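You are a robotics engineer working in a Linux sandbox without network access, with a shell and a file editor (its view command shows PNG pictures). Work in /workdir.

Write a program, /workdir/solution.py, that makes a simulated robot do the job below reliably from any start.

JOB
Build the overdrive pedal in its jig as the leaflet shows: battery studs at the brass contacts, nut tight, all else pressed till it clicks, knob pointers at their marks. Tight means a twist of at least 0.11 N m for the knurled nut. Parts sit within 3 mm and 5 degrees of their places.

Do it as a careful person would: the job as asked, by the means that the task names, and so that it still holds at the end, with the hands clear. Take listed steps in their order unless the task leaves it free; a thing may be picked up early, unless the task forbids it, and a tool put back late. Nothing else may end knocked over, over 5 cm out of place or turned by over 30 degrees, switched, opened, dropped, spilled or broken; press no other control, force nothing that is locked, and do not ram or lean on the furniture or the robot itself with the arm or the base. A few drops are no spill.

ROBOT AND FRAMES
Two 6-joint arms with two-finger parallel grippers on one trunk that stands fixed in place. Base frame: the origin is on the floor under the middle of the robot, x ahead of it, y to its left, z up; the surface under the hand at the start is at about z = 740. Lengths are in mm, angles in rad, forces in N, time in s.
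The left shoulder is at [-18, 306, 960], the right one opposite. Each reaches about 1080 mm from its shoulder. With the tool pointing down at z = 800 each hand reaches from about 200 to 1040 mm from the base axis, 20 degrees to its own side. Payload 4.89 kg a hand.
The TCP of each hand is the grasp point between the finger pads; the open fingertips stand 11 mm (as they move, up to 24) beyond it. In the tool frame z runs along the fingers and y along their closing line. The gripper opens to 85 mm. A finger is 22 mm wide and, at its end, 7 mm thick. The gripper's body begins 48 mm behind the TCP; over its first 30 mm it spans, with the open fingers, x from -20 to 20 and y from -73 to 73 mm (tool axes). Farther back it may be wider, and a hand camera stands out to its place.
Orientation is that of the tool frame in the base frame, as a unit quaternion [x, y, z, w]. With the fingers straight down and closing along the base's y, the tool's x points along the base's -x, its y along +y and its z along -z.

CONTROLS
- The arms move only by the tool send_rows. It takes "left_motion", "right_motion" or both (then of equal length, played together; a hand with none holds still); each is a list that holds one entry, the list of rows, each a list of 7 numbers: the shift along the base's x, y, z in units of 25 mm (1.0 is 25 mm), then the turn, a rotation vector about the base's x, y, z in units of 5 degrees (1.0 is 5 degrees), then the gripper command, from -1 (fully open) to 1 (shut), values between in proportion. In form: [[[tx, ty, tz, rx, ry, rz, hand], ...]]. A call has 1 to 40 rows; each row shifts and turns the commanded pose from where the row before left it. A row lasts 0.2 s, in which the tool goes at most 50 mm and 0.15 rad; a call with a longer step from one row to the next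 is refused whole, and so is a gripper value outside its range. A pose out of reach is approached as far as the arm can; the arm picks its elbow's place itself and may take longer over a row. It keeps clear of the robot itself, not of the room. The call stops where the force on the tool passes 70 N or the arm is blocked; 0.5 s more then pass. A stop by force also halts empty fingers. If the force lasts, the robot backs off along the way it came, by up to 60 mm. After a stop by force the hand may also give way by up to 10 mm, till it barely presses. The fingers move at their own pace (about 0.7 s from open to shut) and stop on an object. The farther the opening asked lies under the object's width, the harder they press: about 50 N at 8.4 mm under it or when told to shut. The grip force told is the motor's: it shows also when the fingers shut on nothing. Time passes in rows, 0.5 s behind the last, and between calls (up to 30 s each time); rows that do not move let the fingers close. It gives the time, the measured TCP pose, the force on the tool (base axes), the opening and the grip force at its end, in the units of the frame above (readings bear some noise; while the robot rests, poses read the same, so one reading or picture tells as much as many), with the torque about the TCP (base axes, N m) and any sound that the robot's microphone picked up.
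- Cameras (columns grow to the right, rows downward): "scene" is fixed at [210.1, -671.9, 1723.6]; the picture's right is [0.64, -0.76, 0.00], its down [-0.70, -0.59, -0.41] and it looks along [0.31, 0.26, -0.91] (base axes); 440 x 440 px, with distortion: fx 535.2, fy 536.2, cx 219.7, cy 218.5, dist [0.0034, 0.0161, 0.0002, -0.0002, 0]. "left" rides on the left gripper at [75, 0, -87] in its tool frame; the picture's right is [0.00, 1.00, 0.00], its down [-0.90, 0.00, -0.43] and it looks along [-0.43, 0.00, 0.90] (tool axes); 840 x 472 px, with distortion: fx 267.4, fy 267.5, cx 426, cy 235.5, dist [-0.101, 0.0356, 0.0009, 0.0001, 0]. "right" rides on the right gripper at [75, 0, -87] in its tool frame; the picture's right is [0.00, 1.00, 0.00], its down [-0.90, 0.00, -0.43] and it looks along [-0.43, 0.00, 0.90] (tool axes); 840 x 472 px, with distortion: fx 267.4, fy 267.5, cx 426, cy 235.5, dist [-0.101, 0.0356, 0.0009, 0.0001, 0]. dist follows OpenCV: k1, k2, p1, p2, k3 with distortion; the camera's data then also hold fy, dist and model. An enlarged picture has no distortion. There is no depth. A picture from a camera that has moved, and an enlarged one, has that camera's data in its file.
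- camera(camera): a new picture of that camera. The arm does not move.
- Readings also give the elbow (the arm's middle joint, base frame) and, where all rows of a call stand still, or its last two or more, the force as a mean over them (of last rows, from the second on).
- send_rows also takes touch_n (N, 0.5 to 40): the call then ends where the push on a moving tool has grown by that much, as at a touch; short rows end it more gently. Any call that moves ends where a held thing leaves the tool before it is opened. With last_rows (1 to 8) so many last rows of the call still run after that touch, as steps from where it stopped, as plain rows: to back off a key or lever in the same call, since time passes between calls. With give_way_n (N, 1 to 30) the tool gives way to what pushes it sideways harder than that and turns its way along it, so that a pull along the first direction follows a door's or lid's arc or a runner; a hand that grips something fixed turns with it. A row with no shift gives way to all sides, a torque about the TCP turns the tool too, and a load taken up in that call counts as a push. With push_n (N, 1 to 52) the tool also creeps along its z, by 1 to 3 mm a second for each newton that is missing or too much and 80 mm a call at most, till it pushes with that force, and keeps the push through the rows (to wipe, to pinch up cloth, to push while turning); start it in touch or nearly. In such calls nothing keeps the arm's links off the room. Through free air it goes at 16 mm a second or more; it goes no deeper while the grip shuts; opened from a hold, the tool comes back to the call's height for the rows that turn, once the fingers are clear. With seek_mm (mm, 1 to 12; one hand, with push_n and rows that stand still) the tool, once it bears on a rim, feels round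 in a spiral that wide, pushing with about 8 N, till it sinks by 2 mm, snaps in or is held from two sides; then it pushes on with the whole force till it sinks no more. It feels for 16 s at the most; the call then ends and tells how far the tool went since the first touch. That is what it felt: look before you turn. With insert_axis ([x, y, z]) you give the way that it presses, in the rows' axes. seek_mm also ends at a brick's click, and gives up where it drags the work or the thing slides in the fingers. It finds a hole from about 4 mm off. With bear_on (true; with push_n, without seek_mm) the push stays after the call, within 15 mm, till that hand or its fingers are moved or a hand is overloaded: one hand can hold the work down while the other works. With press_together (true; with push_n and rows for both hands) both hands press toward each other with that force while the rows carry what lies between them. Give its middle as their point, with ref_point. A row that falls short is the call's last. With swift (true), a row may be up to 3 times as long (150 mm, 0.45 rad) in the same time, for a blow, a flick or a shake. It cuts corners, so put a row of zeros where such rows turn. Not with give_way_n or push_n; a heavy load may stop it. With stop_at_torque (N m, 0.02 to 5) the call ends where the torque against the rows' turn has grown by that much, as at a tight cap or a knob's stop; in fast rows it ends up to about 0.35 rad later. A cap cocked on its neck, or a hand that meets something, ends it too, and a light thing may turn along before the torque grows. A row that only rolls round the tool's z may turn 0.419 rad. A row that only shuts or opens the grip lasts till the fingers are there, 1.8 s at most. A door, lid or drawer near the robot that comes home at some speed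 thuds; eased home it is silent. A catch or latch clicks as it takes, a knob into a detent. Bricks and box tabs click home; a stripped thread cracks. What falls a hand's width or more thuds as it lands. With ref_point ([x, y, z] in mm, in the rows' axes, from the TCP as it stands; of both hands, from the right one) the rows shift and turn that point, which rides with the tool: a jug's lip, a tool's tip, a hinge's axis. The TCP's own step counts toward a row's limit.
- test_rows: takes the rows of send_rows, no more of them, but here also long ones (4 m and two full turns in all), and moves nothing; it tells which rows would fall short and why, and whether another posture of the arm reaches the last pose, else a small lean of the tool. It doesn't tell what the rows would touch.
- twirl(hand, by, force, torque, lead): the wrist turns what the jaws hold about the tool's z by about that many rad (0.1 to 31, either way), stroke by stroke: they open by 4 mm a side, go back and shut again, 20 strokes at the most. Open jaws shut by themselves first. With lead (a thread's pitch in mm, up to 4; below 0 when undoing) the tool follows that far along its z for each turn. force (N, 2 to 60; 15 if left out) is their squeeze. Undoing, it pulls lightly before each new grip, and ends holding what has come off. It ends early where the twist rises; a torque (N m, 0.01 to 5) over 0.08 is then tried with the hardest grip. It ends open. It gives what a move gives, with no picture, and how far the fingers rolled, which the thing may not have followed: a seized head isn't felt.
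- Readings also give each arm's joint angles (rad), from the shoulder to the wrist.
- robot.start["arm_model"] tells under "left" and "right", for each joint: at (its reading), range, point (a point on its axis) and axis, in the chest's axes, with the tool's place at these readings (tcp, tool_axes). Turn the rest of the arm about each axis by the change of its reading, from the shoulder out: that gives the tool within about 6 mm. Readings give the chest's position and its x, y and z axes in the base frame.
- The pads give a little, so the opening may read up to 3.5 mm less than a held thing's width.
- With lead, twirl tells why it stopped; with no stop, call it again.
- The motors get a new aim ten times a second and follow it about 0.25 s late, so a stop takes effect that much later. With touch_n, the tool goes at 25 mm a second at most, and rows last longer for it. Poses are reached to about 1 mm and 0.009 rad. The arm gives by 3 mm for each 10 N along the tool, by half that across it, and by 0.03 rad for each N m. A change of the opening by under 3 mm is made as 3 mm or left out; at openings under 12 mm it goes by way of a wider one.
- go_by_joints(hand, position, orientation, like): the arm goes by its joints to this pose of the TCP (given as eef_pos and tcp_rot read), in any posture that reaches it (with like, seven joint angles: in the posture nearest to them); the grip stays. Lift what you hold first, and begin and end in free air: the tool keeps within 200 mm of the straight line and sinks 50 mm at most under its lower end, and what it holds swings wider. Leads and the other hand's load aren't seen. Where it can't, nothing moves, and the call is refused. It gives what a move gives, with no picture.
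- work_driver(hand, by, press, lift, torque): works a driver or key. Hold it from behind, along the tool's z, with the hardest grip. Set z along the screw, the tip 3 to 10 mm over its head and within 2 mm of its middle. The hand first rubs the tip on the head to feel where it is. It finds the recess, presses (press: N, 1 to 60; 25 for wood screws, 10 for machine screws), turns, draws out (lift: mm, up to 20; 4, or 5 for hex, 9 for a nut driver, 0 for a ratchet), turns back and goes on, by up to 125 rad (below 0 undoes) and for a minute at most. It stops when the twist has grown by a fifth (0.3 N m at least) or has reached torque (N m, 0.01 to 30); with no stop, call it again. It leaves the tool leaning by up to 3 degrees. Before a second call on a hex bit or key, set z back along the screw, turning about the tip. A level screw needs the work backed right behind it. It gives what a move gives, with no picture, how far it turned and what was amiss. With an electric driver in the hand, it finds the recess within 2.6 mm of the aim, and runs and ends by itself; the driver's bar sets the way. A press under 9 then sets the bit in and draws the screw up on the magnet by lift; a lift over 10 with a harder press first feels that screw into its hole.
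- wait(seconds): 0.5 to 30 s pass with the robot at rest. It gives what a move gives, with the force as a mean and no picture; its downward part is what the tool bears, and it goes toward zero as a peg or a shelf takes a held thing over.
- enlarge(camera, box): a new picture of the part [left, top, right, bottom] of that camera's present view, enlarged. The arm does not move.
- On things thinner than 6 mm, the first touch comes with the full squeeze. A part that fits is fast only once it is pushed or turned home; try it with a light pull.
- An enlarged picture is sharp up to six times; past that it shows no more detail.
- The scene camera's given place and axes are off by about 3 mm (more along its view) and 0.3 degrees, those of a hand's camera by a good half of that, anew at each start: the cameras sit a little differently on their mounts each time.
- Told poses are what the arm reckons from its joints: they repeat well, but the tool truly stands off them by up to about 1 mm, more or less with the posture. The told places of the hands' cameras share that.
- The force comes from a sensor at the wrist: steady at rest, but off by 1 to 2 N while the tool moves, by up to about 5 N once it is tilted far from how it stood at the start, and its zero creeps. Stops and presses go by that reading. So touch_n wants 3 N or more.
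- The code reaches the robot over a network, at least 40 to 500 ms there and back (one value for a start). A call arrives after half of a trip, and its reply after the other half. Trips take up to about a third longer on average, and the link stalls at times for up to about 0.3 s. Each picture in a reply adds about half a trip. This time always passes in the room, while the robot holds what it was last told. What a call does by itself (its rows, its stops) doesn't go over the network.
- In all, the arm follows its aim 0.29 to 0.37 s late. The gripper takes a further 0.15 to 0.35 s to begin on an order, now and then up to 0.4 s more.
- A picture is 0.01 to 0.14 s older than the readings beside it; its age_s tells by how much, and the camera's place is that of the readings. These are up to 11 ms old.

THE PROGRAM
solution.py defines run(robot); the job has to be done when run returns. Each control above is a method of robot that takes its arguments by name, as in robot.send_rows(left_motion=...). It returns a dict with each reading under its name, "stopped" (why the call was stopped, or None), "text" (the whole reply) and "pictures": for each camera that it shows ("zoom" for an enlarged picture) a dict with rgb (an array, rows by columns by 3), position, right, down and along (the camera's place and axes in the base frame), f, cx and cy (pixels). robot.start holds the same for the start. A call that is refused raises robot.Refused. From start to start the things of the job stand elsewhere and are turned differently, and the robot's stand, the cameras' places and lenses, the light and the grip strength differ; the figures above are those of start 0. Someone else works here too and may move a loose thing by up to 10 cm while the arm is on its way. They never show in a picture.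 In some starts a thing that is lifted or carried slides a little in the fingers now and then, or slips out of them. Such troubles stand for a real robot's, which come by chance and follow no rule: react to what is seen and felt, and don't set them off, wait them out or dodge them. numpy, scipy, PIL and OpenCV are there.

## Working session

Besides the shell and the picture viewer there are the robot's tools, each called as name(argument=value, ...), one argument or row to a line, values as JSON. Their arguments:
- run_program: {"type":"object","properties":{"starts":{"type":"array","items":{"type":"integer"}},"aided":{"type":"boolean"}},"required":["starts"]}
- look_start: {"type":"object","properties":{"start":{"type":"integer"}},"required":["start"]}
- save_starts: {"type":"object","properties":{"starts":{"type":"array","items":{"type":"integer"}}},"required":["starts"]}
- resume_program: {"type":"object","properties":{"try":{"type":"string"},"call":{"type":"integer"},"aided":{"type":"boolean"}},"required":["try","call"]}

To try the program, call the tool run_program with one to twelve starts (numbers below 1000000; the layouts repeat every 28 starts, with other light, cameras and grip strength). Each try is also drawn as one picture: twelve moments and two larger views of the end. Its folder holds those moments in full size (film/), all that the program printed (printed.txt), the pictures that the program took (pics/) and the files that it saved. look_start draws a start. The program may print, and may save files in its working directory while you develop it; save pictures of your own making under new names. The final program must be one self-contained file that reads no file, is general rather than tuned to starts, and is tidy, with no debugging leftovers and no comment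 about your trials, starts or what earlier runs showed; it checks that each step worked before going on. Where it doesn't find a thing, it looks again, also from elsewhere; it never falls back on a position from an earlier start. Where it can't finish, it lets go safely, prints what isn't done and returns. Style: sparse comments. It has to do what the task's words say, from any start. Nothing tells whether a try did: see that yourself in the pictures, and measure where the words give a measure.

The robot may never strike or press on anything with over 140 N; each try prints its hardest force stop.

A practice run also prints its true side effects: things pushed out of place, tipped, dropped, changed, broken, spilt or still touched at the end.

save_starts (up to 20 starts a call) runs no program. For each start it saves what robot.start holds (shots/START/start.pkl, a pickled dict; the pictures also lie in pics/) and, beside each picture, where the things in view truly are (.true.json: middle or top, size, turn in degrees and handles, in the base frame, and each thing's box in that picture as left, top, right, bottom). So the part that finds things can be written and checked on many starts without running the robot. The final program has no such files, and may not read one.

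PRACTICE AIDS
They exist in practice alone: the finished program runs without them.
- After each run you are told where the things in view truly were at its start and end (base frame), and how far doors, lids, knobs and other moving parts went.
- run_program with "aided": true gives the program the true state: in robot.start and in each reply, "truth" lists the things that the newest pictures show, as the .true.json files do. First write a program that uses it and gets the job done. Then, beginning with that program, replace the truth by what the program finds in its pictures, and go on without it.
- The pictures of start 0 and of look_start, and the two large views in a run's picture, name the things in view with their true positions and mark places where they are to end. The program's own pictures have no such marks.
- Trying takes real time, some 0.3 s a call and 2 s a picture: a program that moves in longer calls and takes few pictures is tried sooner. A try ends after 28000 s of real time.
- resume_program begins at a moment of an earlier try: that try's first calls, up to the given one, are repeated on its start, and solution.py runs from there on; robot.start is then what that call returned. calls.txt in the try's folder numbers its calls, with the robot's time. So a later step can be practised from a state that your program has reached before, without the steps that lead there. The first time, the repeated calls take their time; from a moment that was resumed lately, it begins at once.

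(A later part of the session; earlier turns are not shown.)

```bash
cd /workdir; ls; wc -l src/*.py dev/*.py; cat build.py
```

```text
__pycache__
build.py
dev
lib0.py
log.txt
mont.py
pics
py
runs
shots
solution.py
src
start0
tmp
    97 src/a_geom.py
   160 src/b_shape.py
   102 src/b_sparts.py
   185 src/c_fit.py
    77 src/c_match.py
    75 src/c_parts.py
   139 src/c_plan.py
   212 src/d_arm.py
    98 src/e_bench.py
   197 src/f_find.py
   157 src/g_grasp.py
   319 src/h_build.py
     1 dev/_lay.py
     9 dev/_res.py
    19 dev/calib.py
    26 dev/collect.py
    38 dev/collect2.py
    32 dev/collect3.py
    25 dev/data.py
    24 dev/e1.py
    23 dev/e2.py
    40 dev/e3.py
    66 dev/flow.py
    12 dev/knobs.py
    62 dev/log.py
    20 dev/mkres.py
    20 dev/mock.py
    76 dev/phys.py
     9 dev/pic.py
    12 dev/probe.py
    19 dev/replay.py
    15 dev/sets.py
    49 dev/tools.py
     8 dev/truth.py
    21 dev/world.py
  2444 total
import glob,sys
s=''.join(open(f).read() for f in sorted(glob.glob('src/*.py')))
for f in sys.argv[1:]: s+='\n'+open(f).read()
open('solution.py','w').write(s)
```

```bash
cd /workdir; cat src/h_build.py
```

```text
# ---------------------------------------------------------------- building

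LEAD, TIGHT, WRIST_END = 1.5, 0.165, 2.9


class Builder(Planner):
    """Takes each part to its seat. held is the pose of the part in the hand, in the tool's frame."""

    def __init__(self, robot):
        super().__init__(robot)
        self.part = self.grasp = self.held = None

    def hold(self, held):
        self.held = held
        self.load = None if held is None else apply(held, self.part.shape.points[::3])

    def holding(self):
        return self.held is not None and -4 < self.arm.width - self.grasp.width < 2.5

    def rise(self, height):
        arm = self.arm
        goal = shifted(arm.aim, upward(arm.aim) * height)
        stopped = arm.move(goal, step=5, touch_n=12)['stopped']
        if stopped and self.held is None and np.linalg.norm(arm.force) < 5:
            stopped = arm.move(goal, step=5, touch_n=12)['stopped']
        if stopped:
            raise Trouble(f'lifting ended early: {stopped}')

    def pick(self, part, grasp):
        arm = grasp.arm
        self.take_up(arm)
        self.travel(shifted(grasp.pick, upward(grasp.pick) * 45), grasp.opening)
        views, others = [arm.view(part.centre, part.radius + 8)], self.surroundings(part)
        T = fit(part.shape, part.pose, views, (2, 1.2, 0.8), others, (part.pose, (1.5, 1.5, 0.1, 0.003, 0.003, 0.005), np.eye(3)))
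        if support(part.shape, T, views, others, 0.4)[0] < 0.35:
            raise Trouble('it is no longer where it was seen')
        goal = shifted(grasp.pick, apply(T, part.shape.centre) - part.centre)
        arm.move(shifted(goal, upward(goal) * 35), goal, step=5, touch_n=7)
        if np.linalg.norm((arm.tool - goal)[:3, 3]) > 2.5:
            raise Trouble('the fingers met something')
        arm.trim(goal, 0.7)
        arm.set_width(0)
        astray = inv(arm.tool) @ goal
        self.part, self.grasp, part.doubt = part, grasp, 8.0
        self.hold(shifted(astray, -Y * astray[1, 3]) @ inv(grasp.tool))
        if not self.holding():
            raise Trouble('the grasp missed')
        part.pose = None
        self.rise(20)

    def let_go(self, width):
        """Opens where the part stands and lifts the hand clear of it."""
        arm = self.arm
        if np.linalg.norm(arm.force) > 4:
            arm.push(2)
        arm.set_width(width)
        self.hold(None)
        self.rise(45)

    def put_down(self, P):
        arm, part = self.arm, self.part
        goal = P @ inv(self.held)
        self.travel(shifted(goal, Z * 16))
        arm.move(shifted(goal, -Z * 2.5), step=2, touch_n=4)
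        P = arm.tool @ self.held
        part.pose, part.doubt = turn(rotvec(swing(P[:3, :3] @ part.rest(P), Z)), apply(P, part.shape.centre)) @ P, 7.0
        self.let_go(self.grasp.width + 8.5)

    def sight_plate(self, others=()):
        """Takes the plate's pose anew from where the hand stands."""
        view = self.arm.view(self.plate[:3, 3] + Z * self.built.centre[2], 75)
        prior = self.plate, (1, 1, 0.15, 0.002, 0.002, 0.005), np.eye(3)
        T = fit(self.built, self.plate, [view], (2, 1.2, 0.7), others, prior)
        if support(self.built, T, [view], others, 0.4)[0] < 0.25:
            raise Trouble('the plate is not where it was')
        self.plate = T

    def sight_held(self):
        """Takes the held part's pose anew; tells whether it is still as it was grasped."""
        arm, shape = self.arm, self.part.shape
        views = [arm.view(apply(arm.tool @ self.held, shape.centre), self.part.radius + 10)]
        tool = views[0].tool
        P, axes, spin = tool @ self.held, tool[:3, :3], 0.1 if self.part.round else 0.02
        kept = fit(shape, P, views, (2, 1.2, 0.7), prior=(P, (1, 0.4, 0.03, 0.001, 0.001, spin), axes))
        starts = [tool @ turn(Y * a, Z * 15) @ shifted(self.held, X * x) for a in (-0.15, 0, 0.15) for x in (-4, 0, 4)]
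        slid = max((fit(shape, T, views, (4, 2.5, 1.5, 0.8), prior=(T, (4, 0.4, 3, 0.002, 0.2, spin), axes)) for T in starts),
                   key=lambda T: support(shape, T, views, within=0.4)[0])
        scores = [support(shape, T, views, within=0.4)[0] for T in (kept, slid)]
        firm = scores[1] < 1.25 * scores[0] + 0.03
        self.hold(inv(tool) @ (kept if firm else slid))
        return firm and scores[0] > 0.2 and np.linalg.norm(apply(kept, shape.centre) - apply(P, shape.centre)) < 2.5

    def height(self, seat):
        """How far the held part is above its seat."""
        return (inv(self.plate @ seat) @ self.arm.tool @ self.held)[2, 3]

    def lower(self, seat):
        """Lines the held part up over its seat and brings it down till it bears there."""
        arm, part = self.arm, self.part
        hover = shifted(self.plate @ seat @ inv(self.held), Z * (CROSSING - seat[2, 3] + 1))
        self.travel(hover @ pose(Y * 65 * (part.radius > 40)))
        if not self.sight_held() and self.setbacks < 3:
            raise Trouble('it has slipped in the fingers')
        self.sight_plate([(part.shape, arm.tool @ self.held)])
        goal = self.plate @ seat @ inv(self.held)
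        self.travel(shifted(goal, Z * (part.lead_in + 3)))
        arm.trim(shifted(goal, Z * (part.lead_in + 3)), 0.7)
        for _ in range(3):
            arm.move(shifted(goal, -Z * 1.5), step=2.5, touch_n=6)
            if not self.holding():
                raise Trouble('it has left the fingers')
            if self.height(seat) > part.catch + 2:
                arm.push(8)
            if self.height(seat) < part.catch + 2:
                return
            arm.send([arm.aim] * 3, push_n=10, seek_mm=2.5)
            goal = pose((*arm.aim[:2, 3], goal[2, 3]), goal[:3, :3])
        raise Trouble('it does not go down to its seat')

    def push_home(self, forces, snaps):
        """Pushes harder and harder till the count of clicks is reached."""
        for force in forces:
            if self.arm.snaps < snaps:
                self.arm.push(force)
        return self.arm.snaps >= snaps

    def press(self, part, seat, snaps):
        """Presses a part that lies in its place home with the fingertips."""
        arm, (point, width) = self.arm, part.press
        far, spot = heading(self.plate[:3, 1]), apply(self.plate @ seat, point)
        poses = [pose(spot + Z * fingertip(width), hand_axes(far + a * np.pi / 2)) for a in range(4)]
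        poses = [T for T in poses if self.gaps(apply(shifted(T, Z * 1.5), finger_points(width))).min() > 0.3
                 and arm.kin.reaches(shifted(T, Z * 45))]
        if not poses:
            return False
        goal = min(poses, key=lambda T: abs(arm.kin.inverse(T)[5] - arm.kin.inverse(arm.aim)[5]))
        self.travel(shifted(goal, Z * 48), width)
        arm.trim(shifted(goal, Z * 48), 0.7)
        arm.move(shifted(goal, -Z * 2), step=4, touch_n=6)
        if abs(arm.tool[2, 3] - goal[2, 3] - part.catch) < 2.5 and not self.push_home((18, 30, 42, 52), snaps):
            arm.move(shifted(arm.aim, -Z * 3.5), step=1.2)
        arm.push(2)
        self.rise(48)
        return arm.snaps >= snaps

    def twist(self):
        readings = []
        for _ in range(3):
            self.arm.call('wait', seconds=0.5)
            readings.append(self.arm.twist)
        return np.mean(readings)

    def regrip(self, axis, tip):
        """Lets the nut go, rolls the wrist back and takes it again; gives the torque reading of the free hand."""
        arm = self.arm
        arm.push(1, 2)
        arm.set_width(self.grasp.width + 8)
        arm.roll(-WRIST_END - arm.wrist)
        goal = pose((*axis, tip + fingertip(self.grasp.width)), hand_axes(heading(-arm.tool[:3, 0])))
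        arm.move(goal)
        arm.trim(goal, 0.7)
        zero = self.twist()
        arm.set_width(0)
        if not self.holding():
            raise Trouble('the nut is not between the fingers')
        return zero

    def screw(self, seat):
        """Turns the nut down stroke by stroke, slowly at the last, till it is tight."""
        arm, part = self.arm, self.part
        arm.push(6)
        axis, floor = arm.tool[:2, 3], apply(self.plate, seat[:3, 3])[2]
        to_go, zero = part.catch / LEAD * 2 * np.pi, None
        while to_go > -5 * np.pi:
            if zero is None or arm.wrist > WRIST_END - 0.1:
                zero = self.regrip(axis, floor + part.tip + max(to_go, 0) * LEAD / (2 * np.pi))
            before, free = arm.wrist, WRIST_END - arm.wrist
            if to_go > 4.5:
                reply = arm.roll(min(free, to_go - 4), push_n=6, stop_at_torque=0.12)
            else:
                reply = arm.roll(min(free, 2), 0.1, push_n=6, stop_at_torque=0.08)
            to_go -= arm.wrist - before
            if reply['stopped'] or arm.twist - zero > 0.1:
                if arm.wrist > WRIST_END - 0.5:
                    zero = self.regrip(axis, floor + part.tip + max(to_go, 0) * LEAD / (2 * np.pi))
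                for nudges in range(14):
                    twist = self.twist() - zero
                    if twist > TIGHT:
                        return
                    if twist < 0.04 and nudges > 2:
                        break
                    arm.roll(0.035, push_n=6)
        raise Trouble('the nut does not get tight')

    def sits(self, part, seat, spare=0.0):
        """Looks whether a part sits in its place, or at most spare above it."""
        self.sight_plate([(part.shape, self.plate @ seat)])
        S, others = self.plate @ seat, [(self.built, self.plate)]
        views = [self.arm.view(apply(S, part.shape.centre), part.radius + 8)]
        T = fit(part.shape, S, views, (3, 2, 1.2, 0.7), others, (S, (0.2, 0.2, 3, 0.004, 0.004, 0.1), np.eye(3)))
        off = inv(S) @ T
        seen = support(part.shape, T, views, others, 0.4)[0]
        return seen > 0.3 and np.linalg.norm(off[:3, 3]) < 2.8 + spare and np.linalg.norm(rotvec(off)) < 5 * DEG

    def fit_in(self, part, grasp, seat):
        arm, snaps = self.arm, self.arm.snaps + 1
        self.lower(seat)
        if part.name == 'nut':
            self.screw(seat)
        elif part.name == 'battery':
            arm.push(8)
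        elif not self.push_home((10,) if part.name == 'board' else (12, 22, 32, 42, 52), snaps) and part.press is None:
            raise Trouble('it did not click')
        part.pose, part.doubt = self.plate @ seat, 0.0
        part.fast = part.name == 'nut' or arm.snaps >= snaps
        self.let_go(grasp.release)
        self.finish(part, seat)

    def finish(self, part, seat):
        """Sees to it that a part that has been let go on its seat is home."""
        if not part.fast and part.press is not None:
            if not self.sits(part, seat, part.catch):
                raise Trouble('it does not lie on its seat')
            part.fast = self.press(part, seat, self.arm.snaps + 1)
            if not part.fast:
                raise Trouble('it did not click')
        if not self.sits(part, seat):
            raise Trouble('it does not sit in its place')
        part.fitted = True
        self.built.include(part.shape, seat[:3, 3])

    def relocate(self, part):
        """Sets a part down in the open, nearer to upright; tells whether a way to do so was found."""
        plans = [self.to_mat(part, arm) for arm in self.arms]
        _, grasp, P = max(plans, key=lambda plan: plan[0] + 3 * (plan[1] is not None and plan[1].arm is self.arm))
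        if grasp is not None:
            self.pick(part, grasp)
            self.put_down(P)
        return grasp is not None

    def advance(self, part):
        """One step toward having a part fitted."""
        if part.fast:
            return self.finish(part, part.seat)
        self.inspect(part)
        for arm in sorted(self.arms, key=lambda arm: arm is not self.arm):
            plan = self.to_seat(part, arm)
            if plan:
                self.pick(part, plan[0])
                return self.fit_in(part, *plan)
        if not self.relocate(part):
            near = min(self.loose(part), key=lambda p: np.linalg.norm(p.centre - part.centre) - p.radius, default=None)
            if near is not None:
                self.inspect(near)
            if near is None or not self.relocate(near):
                raise Trouble('no way to grasp it was found')

    def recover(self):
        """Frees the hand after a mishap; what it still holds goes back on the mat."""
        arm, part = self.arm, self.part
        if self.holding():
            if np.linalg.norm(arm.force) > 4:
                arm.move(arm.tool)
            self.rise(part.lead_in + 10)
            up = (self.grasp.pick @ inv(self.grasp.tool))[2, :3]
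            P = self.landing(part, self.grasp, Z if up[2] > 0.5 else up, self.free_spots(part, arm))
            if P is None:
                raise Trouble('there is no room to set it down')
            return self.put_down(P)
        if self.held is not None:
            if part.pose is None:
                part.pose, part.doubt = arm.tool @ self.held, 18.0
                part.pose[2, 3] = TABLE + MAT_THICK
            self.hold(None)
            arm.set_width(max(self.grasp.opening, arm.width + 4.5))
        self.rise(30)

    def install(self, part):
        self.setbacks = 0
        for _ in range(14):
            try:
                if self.held is not None:
                    self.recover()
                self.advance(part)
            except Lost:
                raise Trouble(f'the {part.name} was not found')
            except Trouble as trouble:
                print(f'{part.name}: {trouble}')
                self.setbacks += 1
                try:
                    self.recover()
                    self.refit_jig()
                except Trouble as further:
                    print(f'{part.name}: {further}')
            if part.fitted:
                return
        raise Trouble(f'the {part.name} could not be fitted')

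    def withdraw(self):
        """Leaves the hands empty and clear of the work."""
        arm = self.arm
        if arm is not None:
            if self.holding():
                arm.move(shifted(arm.aim, -Z * 150), step=4, touch_n=4)
                self.let_go(self.grasp.width + 8)
            arm.move(shifted(arm.aim, Z * 80), step=5, touch_n=12)


def run(robot):
    builder = Builder(robot)
    try:
        builder.look_round(robot.start)
        for part in builder.parts:
            builder.install(part)
    except Trouble as trouble:
        print(f'stopping: {trouble}')
    builder.withdraw()
    missing = [part.name for part in builder.parts if not part.fitted]
    print('not done: ' + ', '.join(missing) if missing else 'the pedal is built')
```

```bash
cd /workdir; cat src/a_geom.py src/b_shape.py src/b_sparts.py
```

```text
"""Builds the overdrive pedal: finds each part with the hand cameras, sets it upright if need be, and fits it."""
import copy
import itertools

import cv2
import numpy as np
from scipy import ndimage
from scipy.spatial.transform import Rotation

X, Y, Z = np.eye(3)
DEG = np.pi / 180


class Trouble(Exception):
    """A step did not work out."""


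class Lost(Trouble):
    """A part is nowhere to be seen."""


# ---------------------------------------------------------------- poses (4 x 4 matrices)

def unit(v):
    return np.asarray(v, float) / (np.linalg.norm(v) + 1e-12)


def pose(position=(0, 0, 0), rotation=None):
    T = np.eye(4)
    T[:3, 3] = position
    if rotation is not None:
        T[:3, :3] = rotation
    return T


def rot(vector):
    return cv2.Rodrigues(np.asarray(vector, float))[0]


def rotvec(R):
    return Rotation.from_matrix(R[:3, :3]).as_rotvec()


def turn(vector, about=(0, 0, 0)):
    R = rot(vector)
    return pose(about - R @ about, R)


def flat(x, y, z, yaw=0.0):
    return pose((x, y, z), rot(Z * yaw))


def inv(T):
    return pose(-T[:3, :3].T @ T[:3, 3], T[:3, :3].T)


def apply(T, points):
    return np.asarray(points, float) @ T[:3, :3].T + T[:3, 3]


def shifted(T, by):
    return pose(T[:3, 3] + by, T[:3, :3])


def angle(a, b):
    return float(np.arccos(np.clip(unit(a) @ unit(b), -1, 1)))


def angle_about(axis, a, b):
    return float(np.arctan2(axis @ np.cross(a, b), a @ b - (a @ axis) * (b @ axis)))


def swing(a, b):
    """The smallest rotation that takes direction a to direction b."""
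    axis = np.cross(a, b)
    if np.linalg.norm(axis) < 1e-9:
        axis = np.cross(a, X if abs(unit(a)[0]) < 0.9 else Y)
    return rot(unit(axis) * angle(a, b))


def wrap(a):
    return (a + np.pi) % (2 * np.pi) - np.pi


def heading(v):
    return float(np.arctan2(v[1], v[0]))


def level(a):
    return np.array([np.cos(a), np.sin(a), 0.0])


def hand_axes(yaw, lean=0.0):
    """Fingers down, the camera looking toward yaw; a positive lean lowers the camera's side."""
    return rot(Z * yaw) @ rot(-Y * lean) @ np.diag([-1.0, 1.0, -1.0])


# ---------------------------------------------------------------- shapes

class Shape:
    """Boxes and upright cylinders that hide what is behind them, and the edges that pictures show."""

    def __init__(self, step=2.0):
        self.step, self.face = step, np.zeros(3)
        self.boxes, self.rounds, self.flanks = np.zeros((0, 2, 3)), np.zeros((0, 5)), []
        self.points, self.tangents, self.faces = np.zeros((3, 0, 3))

    def _add(self, points, tangents, faces=None):
        self.points = np.vstack([self.points, points])
        self.tangents = np.vstack([self.tangents, np.broadcast_to(tangents, points.shape)])
        self.faces = np.vstack([self.faces, np.broadcast_to(self.face if faces is None else faces, points.shape)])
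        return self

    def on(self, face):
        """What is added next is drawn on a face that looks this way, and is not seen at a grazing angle."""
        self.face = np.array(face, float)
        return self

    def _along(self, length, least):
        count = max(least, int(length / self.step + 0.513))
        return (np.arange(count)[:, None] + 0.5) / count

    def line(self, a, b):
        a, b = np.array(a, float), np.array(b, float)
        return self._add(a + (b - a) * self._along(np.linalg.norm(b - a), 1), unit(b - a))

    def outline(self, corners, z):
        for a, b in zip(corners, corners[1:] + corners[:1]):
            self.line((*a, z), (*b, z))
        return self

    def rectangle(self, xs, ys, z):
        return self.outline([(xs[0], ys[0]), (xs[1], ys[0]), (xs[1], ys[1]), (xs[0], ys[1])], z)

    def circle(self, x, y, r, z):
        a = 2 * np.pi * self._along(2 * np.pi * r, 8)
        return self._add(np.hstack([x + r * np.cos(a), y + r * np.sin(a), z + 0 * a]),
                         np.hstack([-np.sin(a), np.cos(a), 0 * a]))

    def block(self, xs, ys, zs):
        self.boxes = np.vstack([self.boxes, np.sort(np.transpose([xs, ys, zs]), axis=0)[None]])
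        return self

    def box(self, xs, ys, zs, foot=True):
        for x, y in itertools.product(xs, ys):
            self.line((x, y, zs[0]), (x, y, zs[1]))
        if foot:
            self.rectangle(xs, ys, zs[0])
        return self.rectangle(xs, ys, zs[1]).block(xs, ys, zs)

    def cylinder(self, x, y, r, zs, bevel=0.0, foot=True):
        self.rounds = np.vstack([self.rounds, (x, y, r, zs[0], zs[1] - bevel)])
        self.flanks.append((x, y, r, zs[0] + (zs[1] - bevel - zs[0]) * self._along(zs[1] - bevel - zs[0], 1)))
        if foot:
            self.circle(x, y, r, zs[0])
        if bevel:
            self.rounds = np.vstack([self.rounds, (x, y, r - bevel, zs[1] - bevel, zs[1])])
            self.circle(x, y, r - bevel, zs[1])
        return self.circle(x, y, r, zs[1] - bevel)

    def include(self, other, at):
        """Adds another shape, shifted but not turned."""
        x, y, z = at
        self.boxes = np.vstack([self.boxes, other.boxes + at])
        self.rounds = np.vstack([self.rounds, other.rounds + (x, y, 0, z, z)])
        self.flanks += [(a + x, b + y, r, heights + z) for a, b, r, heights in other.flanks]
        return self._add(other.points + at, other.tangents, other.faces)

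    def edges(self, eye):
        """Edge points and their tangents, with the outlines of the cylinders as seen from eye."""
        shown = self.faces @ unit(eye - self.points[0]) >= 0.25 * self.faces.any(axis=1)
        points = [self.points[shown]]
        for x, y, r, heights in self.flanks:
            dx, dy = eye[0] - x, eye[1] - y
            if np.hypot(dx, dy) > 1.5 * r:
                for side in (-1, 1):
                    a = np.arctan2(dy, dx) + side * np.arccos(r / np.hypot(dx, dy))
                    points.append((x + r * np.cos(a), y + r * np.sin(a), 0) + heights * Z)
        points = np.vstack(points)
        return points, np.vstack([self.tangents[shown], np.tile(Z, (len(points) - shown.sum(), 1))])

    def hides(self, points, eye, grow=-0.06):
        ray = eye - points
        ray[np.abs(ray) < 1e-6] = 1e-6
        hidden = np.zeros(len(points), bool)
        if len(self.boxes):
            a = (self.boxes[:, None, 0] - grow - points) / ray
            b = (self.boxes[:, None, 1] + grow - points) / ray
            hidden |= (np.maximum(np.minimum(a, b).max(2), 0) < np.minimum(np.maximum(a, b).min(2), 1)).any(0)
        if len(self.rounds):
            x, y, r, low, high = self.rounds.T[:, :, None]
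            dx, dy, square = points[:, 0] - x, points[:, 1] - y, ray[:, 0] ** 2 + ray[:, 1] ** 2
            middle = -(dx * ray[:, 0] + dy * ray[:, 1]) / square
            half = np.sqrt(np.maximum(middle ** 2 - (dx * dx + dy * dy - (r + grow) ** 2) / square, 0))
            a, b = (low - grow - points[:, 2]) / ray[:, 2], (high + grow - points[:, 2]) / ray[:, 2]
            enter = np.maximum(np.maximum(middle - half, np.minimum(a, b)), 0)
            hidden |= (enter < np.minimum(np.minimum(middle + half, np.maximum(a, b)), 1)).any(0)
        return hidden

    @property
    def bounds(self):
        return self.points.min(0), self.points.max(0)

    @property
    def centre(self):
        return sum(self.bounds) / 2

    def distance(self, points):
        """How far each point is from the solids (from their common box, if far); negative inside."""
        low, high = self.bounds
        result = np.linalg.norm(np.maximum(np.maximum(low - points, points - high), 0), axis=1)
        near = result < 15
        points, gaps = points[near], []
        if len(self.boxes):
            out = np.maximum(self.boxes[:, None, 0] - points, points - self.boxes[:, None, 1])
            gaps.append(np.linalg.norm(np.maximum(out, 0), axis=2) + np.minimum(out.max(2), 0))
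        if len(self.rounds):
            x, y, r, low, high = self.rounds.T[:, :, None]
            a = np.hypot(points[:, 0] - x, points[:, 1] - y) - r
            b = np.maximum(low - points[:, 2], points[:, 2] - high)
            gaps.append(np.hypot(np.maximum(a, 0), np.maximum(b, 0)) + np.minimum(np.maximum(a, b), 0))
        result[near] = np.vstack(gaps).min(0)
        return result


def fingertip(width):
    """How far the fingertips stand beyond the TCP."""
    return float(np.interp(width, [0, 17, 25, 42, 64, 85], [23.5, 23.8, 23.5, 21.6, 17.5, 11.0]))


def gripper_shape(width):
    shape, tip, half = Shape(), fingertip(width), width / 2
    for s in (-1, 1):
        shape.block((-11, 11), (s * half, s * (half + 7.5)), (tip - 38, tip))
        shape.block((-8, 8), (s * half, s * (half + 14)), (tip - 38, tip - 14))
        shape.block((-19, 19), (s * half, s * (half + 32)), (-60, tip - 38))
    return shape.block((-38, 38), (-45, 45), (-150, -50))


def finger_points(width):
    points = [(x, s * (width / 2 + part * (7.5 + 0.42 * up)), fingertip(width) - up)
              for s in (-1, 1) for up in (0, 3, 6, 10, 15, 21, 28, 37) for x in (-11, -5.5, 0, 5.5, 11)
              for part in ((0, 0.5, 1) if up == 0 or abs(x) == 11 else (0, 1))]
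    return np.array(points)


def hand_balls(width):
    """Balls (x, y, z, radius) that fill the hand behind its fingers, with its camera and plug."""
    side = max(width / 2 + 24, 50)
    links = [(x, s * y, z, 10) for s in (-1, 1) for x in (-9, 9)
             for y, z in ((width / 2 + 15, fingertip(width) - 46), (width / 2 + 22, -40), (side, -56), (side, -72))]
    body = [(0, 0, z, 42) for z in (-92, -112, -132, -152)]
    camera = [(x, y, z, 15) for y in (-8, 8) for x, z in ((80, -92), (66, -98), (84, -106), (50, -112))]
    plug = [(x, y, -135, 18) for x in (-45, -58) for y in (-10, 10)]
    return np.array(links + body + camera + plug)


# ---------------------------------------------------------------- the kit
# Jig frame: origin on the mat under the base plate's middle, y toward the knobs, x toward the brass contacts.

TABLE = 740.0
MAT_X, MAT_Y, MAT_THICK = (-330, 330), (-145, 105), 11.0
LEAFLET = (210, 96.5, 265)
SHAFTS = {'red': (-15, 46), 'blue': (15, 46), 'yellow': (0, 20)}
SWITCH = (0, -17.5)
BARS = [((-150.3, -110), (y, y + 6.1), (0, 6.3)) for y in (-17.7, 32.4)]
LETTERING = Shape().rectangle((-70, 70), (-140, -125), 0)


def plate_shape():
    s = Shape(3.0).rectangle((-28, 28), (-63, 63), 4.5).block((-28, 28), (-63, 63), (0, 4.5))
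    for x, y in itertools.product((-18, 18), (-22, 28)):
        s.cylinder(x, y, 3.5, (4.5, 12)).cylinder(x, y, 1.75, (12, 17.8), foot=False)
    for y in (-50.3, -37.4):
        s.box((23.5, 24.9), (y - 3.9, y + 3.9), (4.5, 15.4))
    s.rectangle((-14.9, 14.9), (-53.7, -33.9), 5.1).box((-14.9, 14.9), (-30, -27.2), (4.5, 8.8))
    return s.box((-24.8, -23.6), (-53.7, -33.9), (4.5, 10)).block((-20, 20), (-60.2, -57.6), (4.5, 8.4))


def jig_shape():
    s = Shape(3.0)
    for a, b in itertools.product((-1, 1), (-1, 1)):
        corner = [(35, 70), (14, 70), (14, 63.8), (28.8, 63.8), (28.8, 47), (35, 47)]
        s.outline([(a * x, b * y) for x, y in corner], 4.4)
        s.line((a * 35, b * 70, 0), (a * 14, b * 70, 0)).line((a * 35, b * 70, 0), (a * 35, b * 47, 0))
        s.block((a * 14, a * 35), (b * 63.8, b * 70), (0, 4.4)).block((a * 28.8, a * 35), (b * 47, b * 70), (0, 4.4))
    return s


def mat_outline():
    return Shape(8.0).rectangle((-326.8, 326.8), (-143, 101.8), 0)


def mat_shape():
    s = mat_outline().block(MAT_X, MAT_Y, (-MAT_THICK, 0)).include(jig_shape(), (0, 0, 0))
    return s.box(*BARS[0]).box(*BARS[1])


def leaflet_shape():
    s = Shape(10.0)
    corners = [(-210, -LEAFLET[1], 0), (210, -LEAFLET[1], 0), (210, 0, LEAFLET[2]), (-210, 0, LEAFLET[2])]
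    for a, b in zip(corners, corners[1:] + corners[:1]):
        s.line(a, b)
    return s


def board_shape():
    s = Shape(2.5).rectangle((-23, 23), (-26.1, 54.8), 2.1).block((-23, 23), (-26.1, 54.8), (0, 2.1))
    for a in (-1, 1):
        s.circle(a * 18, -22, 2.35, 2.1).circle(a * 18, 28, 2.35, 2.1).cylinder(a * 19, 15, 2.45, (2.1, 8.3))
    for x, y in SHAFTS.values():
        s.cylinder(x, y, 7.8, (2.1, 17.9), 0.9, foot=False).cylinder(x, y, 3.1, (17.9, 34), 1.1, foot=False)
    s.box((-9, 9), (-26.5, -8.5), (2.1, 18)).box((-10.5, 10.5), (-4.7, 7.3), (2.1, 7.2))
    return s.cylinder(*SWITCH, 5.85, (18, 30.4), 0.9).cylinder(*SWITCH, 4.25, (30.4, 43.1), 1.1, foot=False)


def chip_shape():
    s = Shape(1.2).box((-10, 10), (-4.45, 4.45), (0, 9))
    for x, y in itertools.product(np.arange(-3, 4) * 2.54, (-4.6, 4.6)):
        s.on(unit(Y * y)).line((x - 0.68, y, 0.9), (x - 0.68, y, 5.2)).line((x + 0.68, y, 0.9), (x + 0.68, y, 5.2))
        s.line((x - 0.68, y, 5.2), (x + 0.68, y, 5.2)).line((x - 0.68, y, 0.9), (x + 0.68, y, 0.9))
    return s


def battery_shape():
    s = Shape(2.0).box((-21.55, 21.55), (-12.5, 12.5), (0.3, 16.05)).line((9.7, -12, 16.5), (9.7, 12, 16.5))
    for a in (-1, 1):
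        s.line((9.7, a * 12.7, 1), (9.7, a * 12.7, 16)).line((a * 1.15 - 0.1, -5, 16.5), (a * 4.9 - 0.1, 5.2, 16.5))
    return s


def cover_shape():
    s = Shape(3.0).box((-28, 28), (-63, 63), (0, 28)).circle(*SWITCH, 6.5, 28)
    for x, y in SHAFTS.values():
        s.circle(x, y, 3.7, 28).circle(x, y, 6, 28).circle(x, y, 10.3, 28)
        s.rectangle((x - 0.85, x + 0.85), (y + 10.3, y + 14.5), 28)
    return s


def nut_shape():
    return Shape(1.2).cylinder(0, 0, 12.5, (0, 9)).circle(0, 0, 6.25, 9).circle(0, 0, 7.3, 0)


def cap_shape():
    return Shape(1.2).cylinder(0, 0, 10.55, (0, 12), 1.2).circle(0, 0, 5.6, 0)


def knob_body():
    return Shape(1.2).cylinder(0, 0, 8.15, (0, 15.9), 0.8).circle(0, 0, 8.15, 11.9).circle(0, 0, 4.3, 0)


def knob_shape():
    s = knob_body()
    s.step = 0.6
    s.rectangle((-1, 1), (0.4, 8.3), 16.25)
    s.step = 3.0
    return s.line((-1, 8.4, 3), (-1, 8.4, 15)).line((1, 8.4, 3), (1, 8.4, 15))
```

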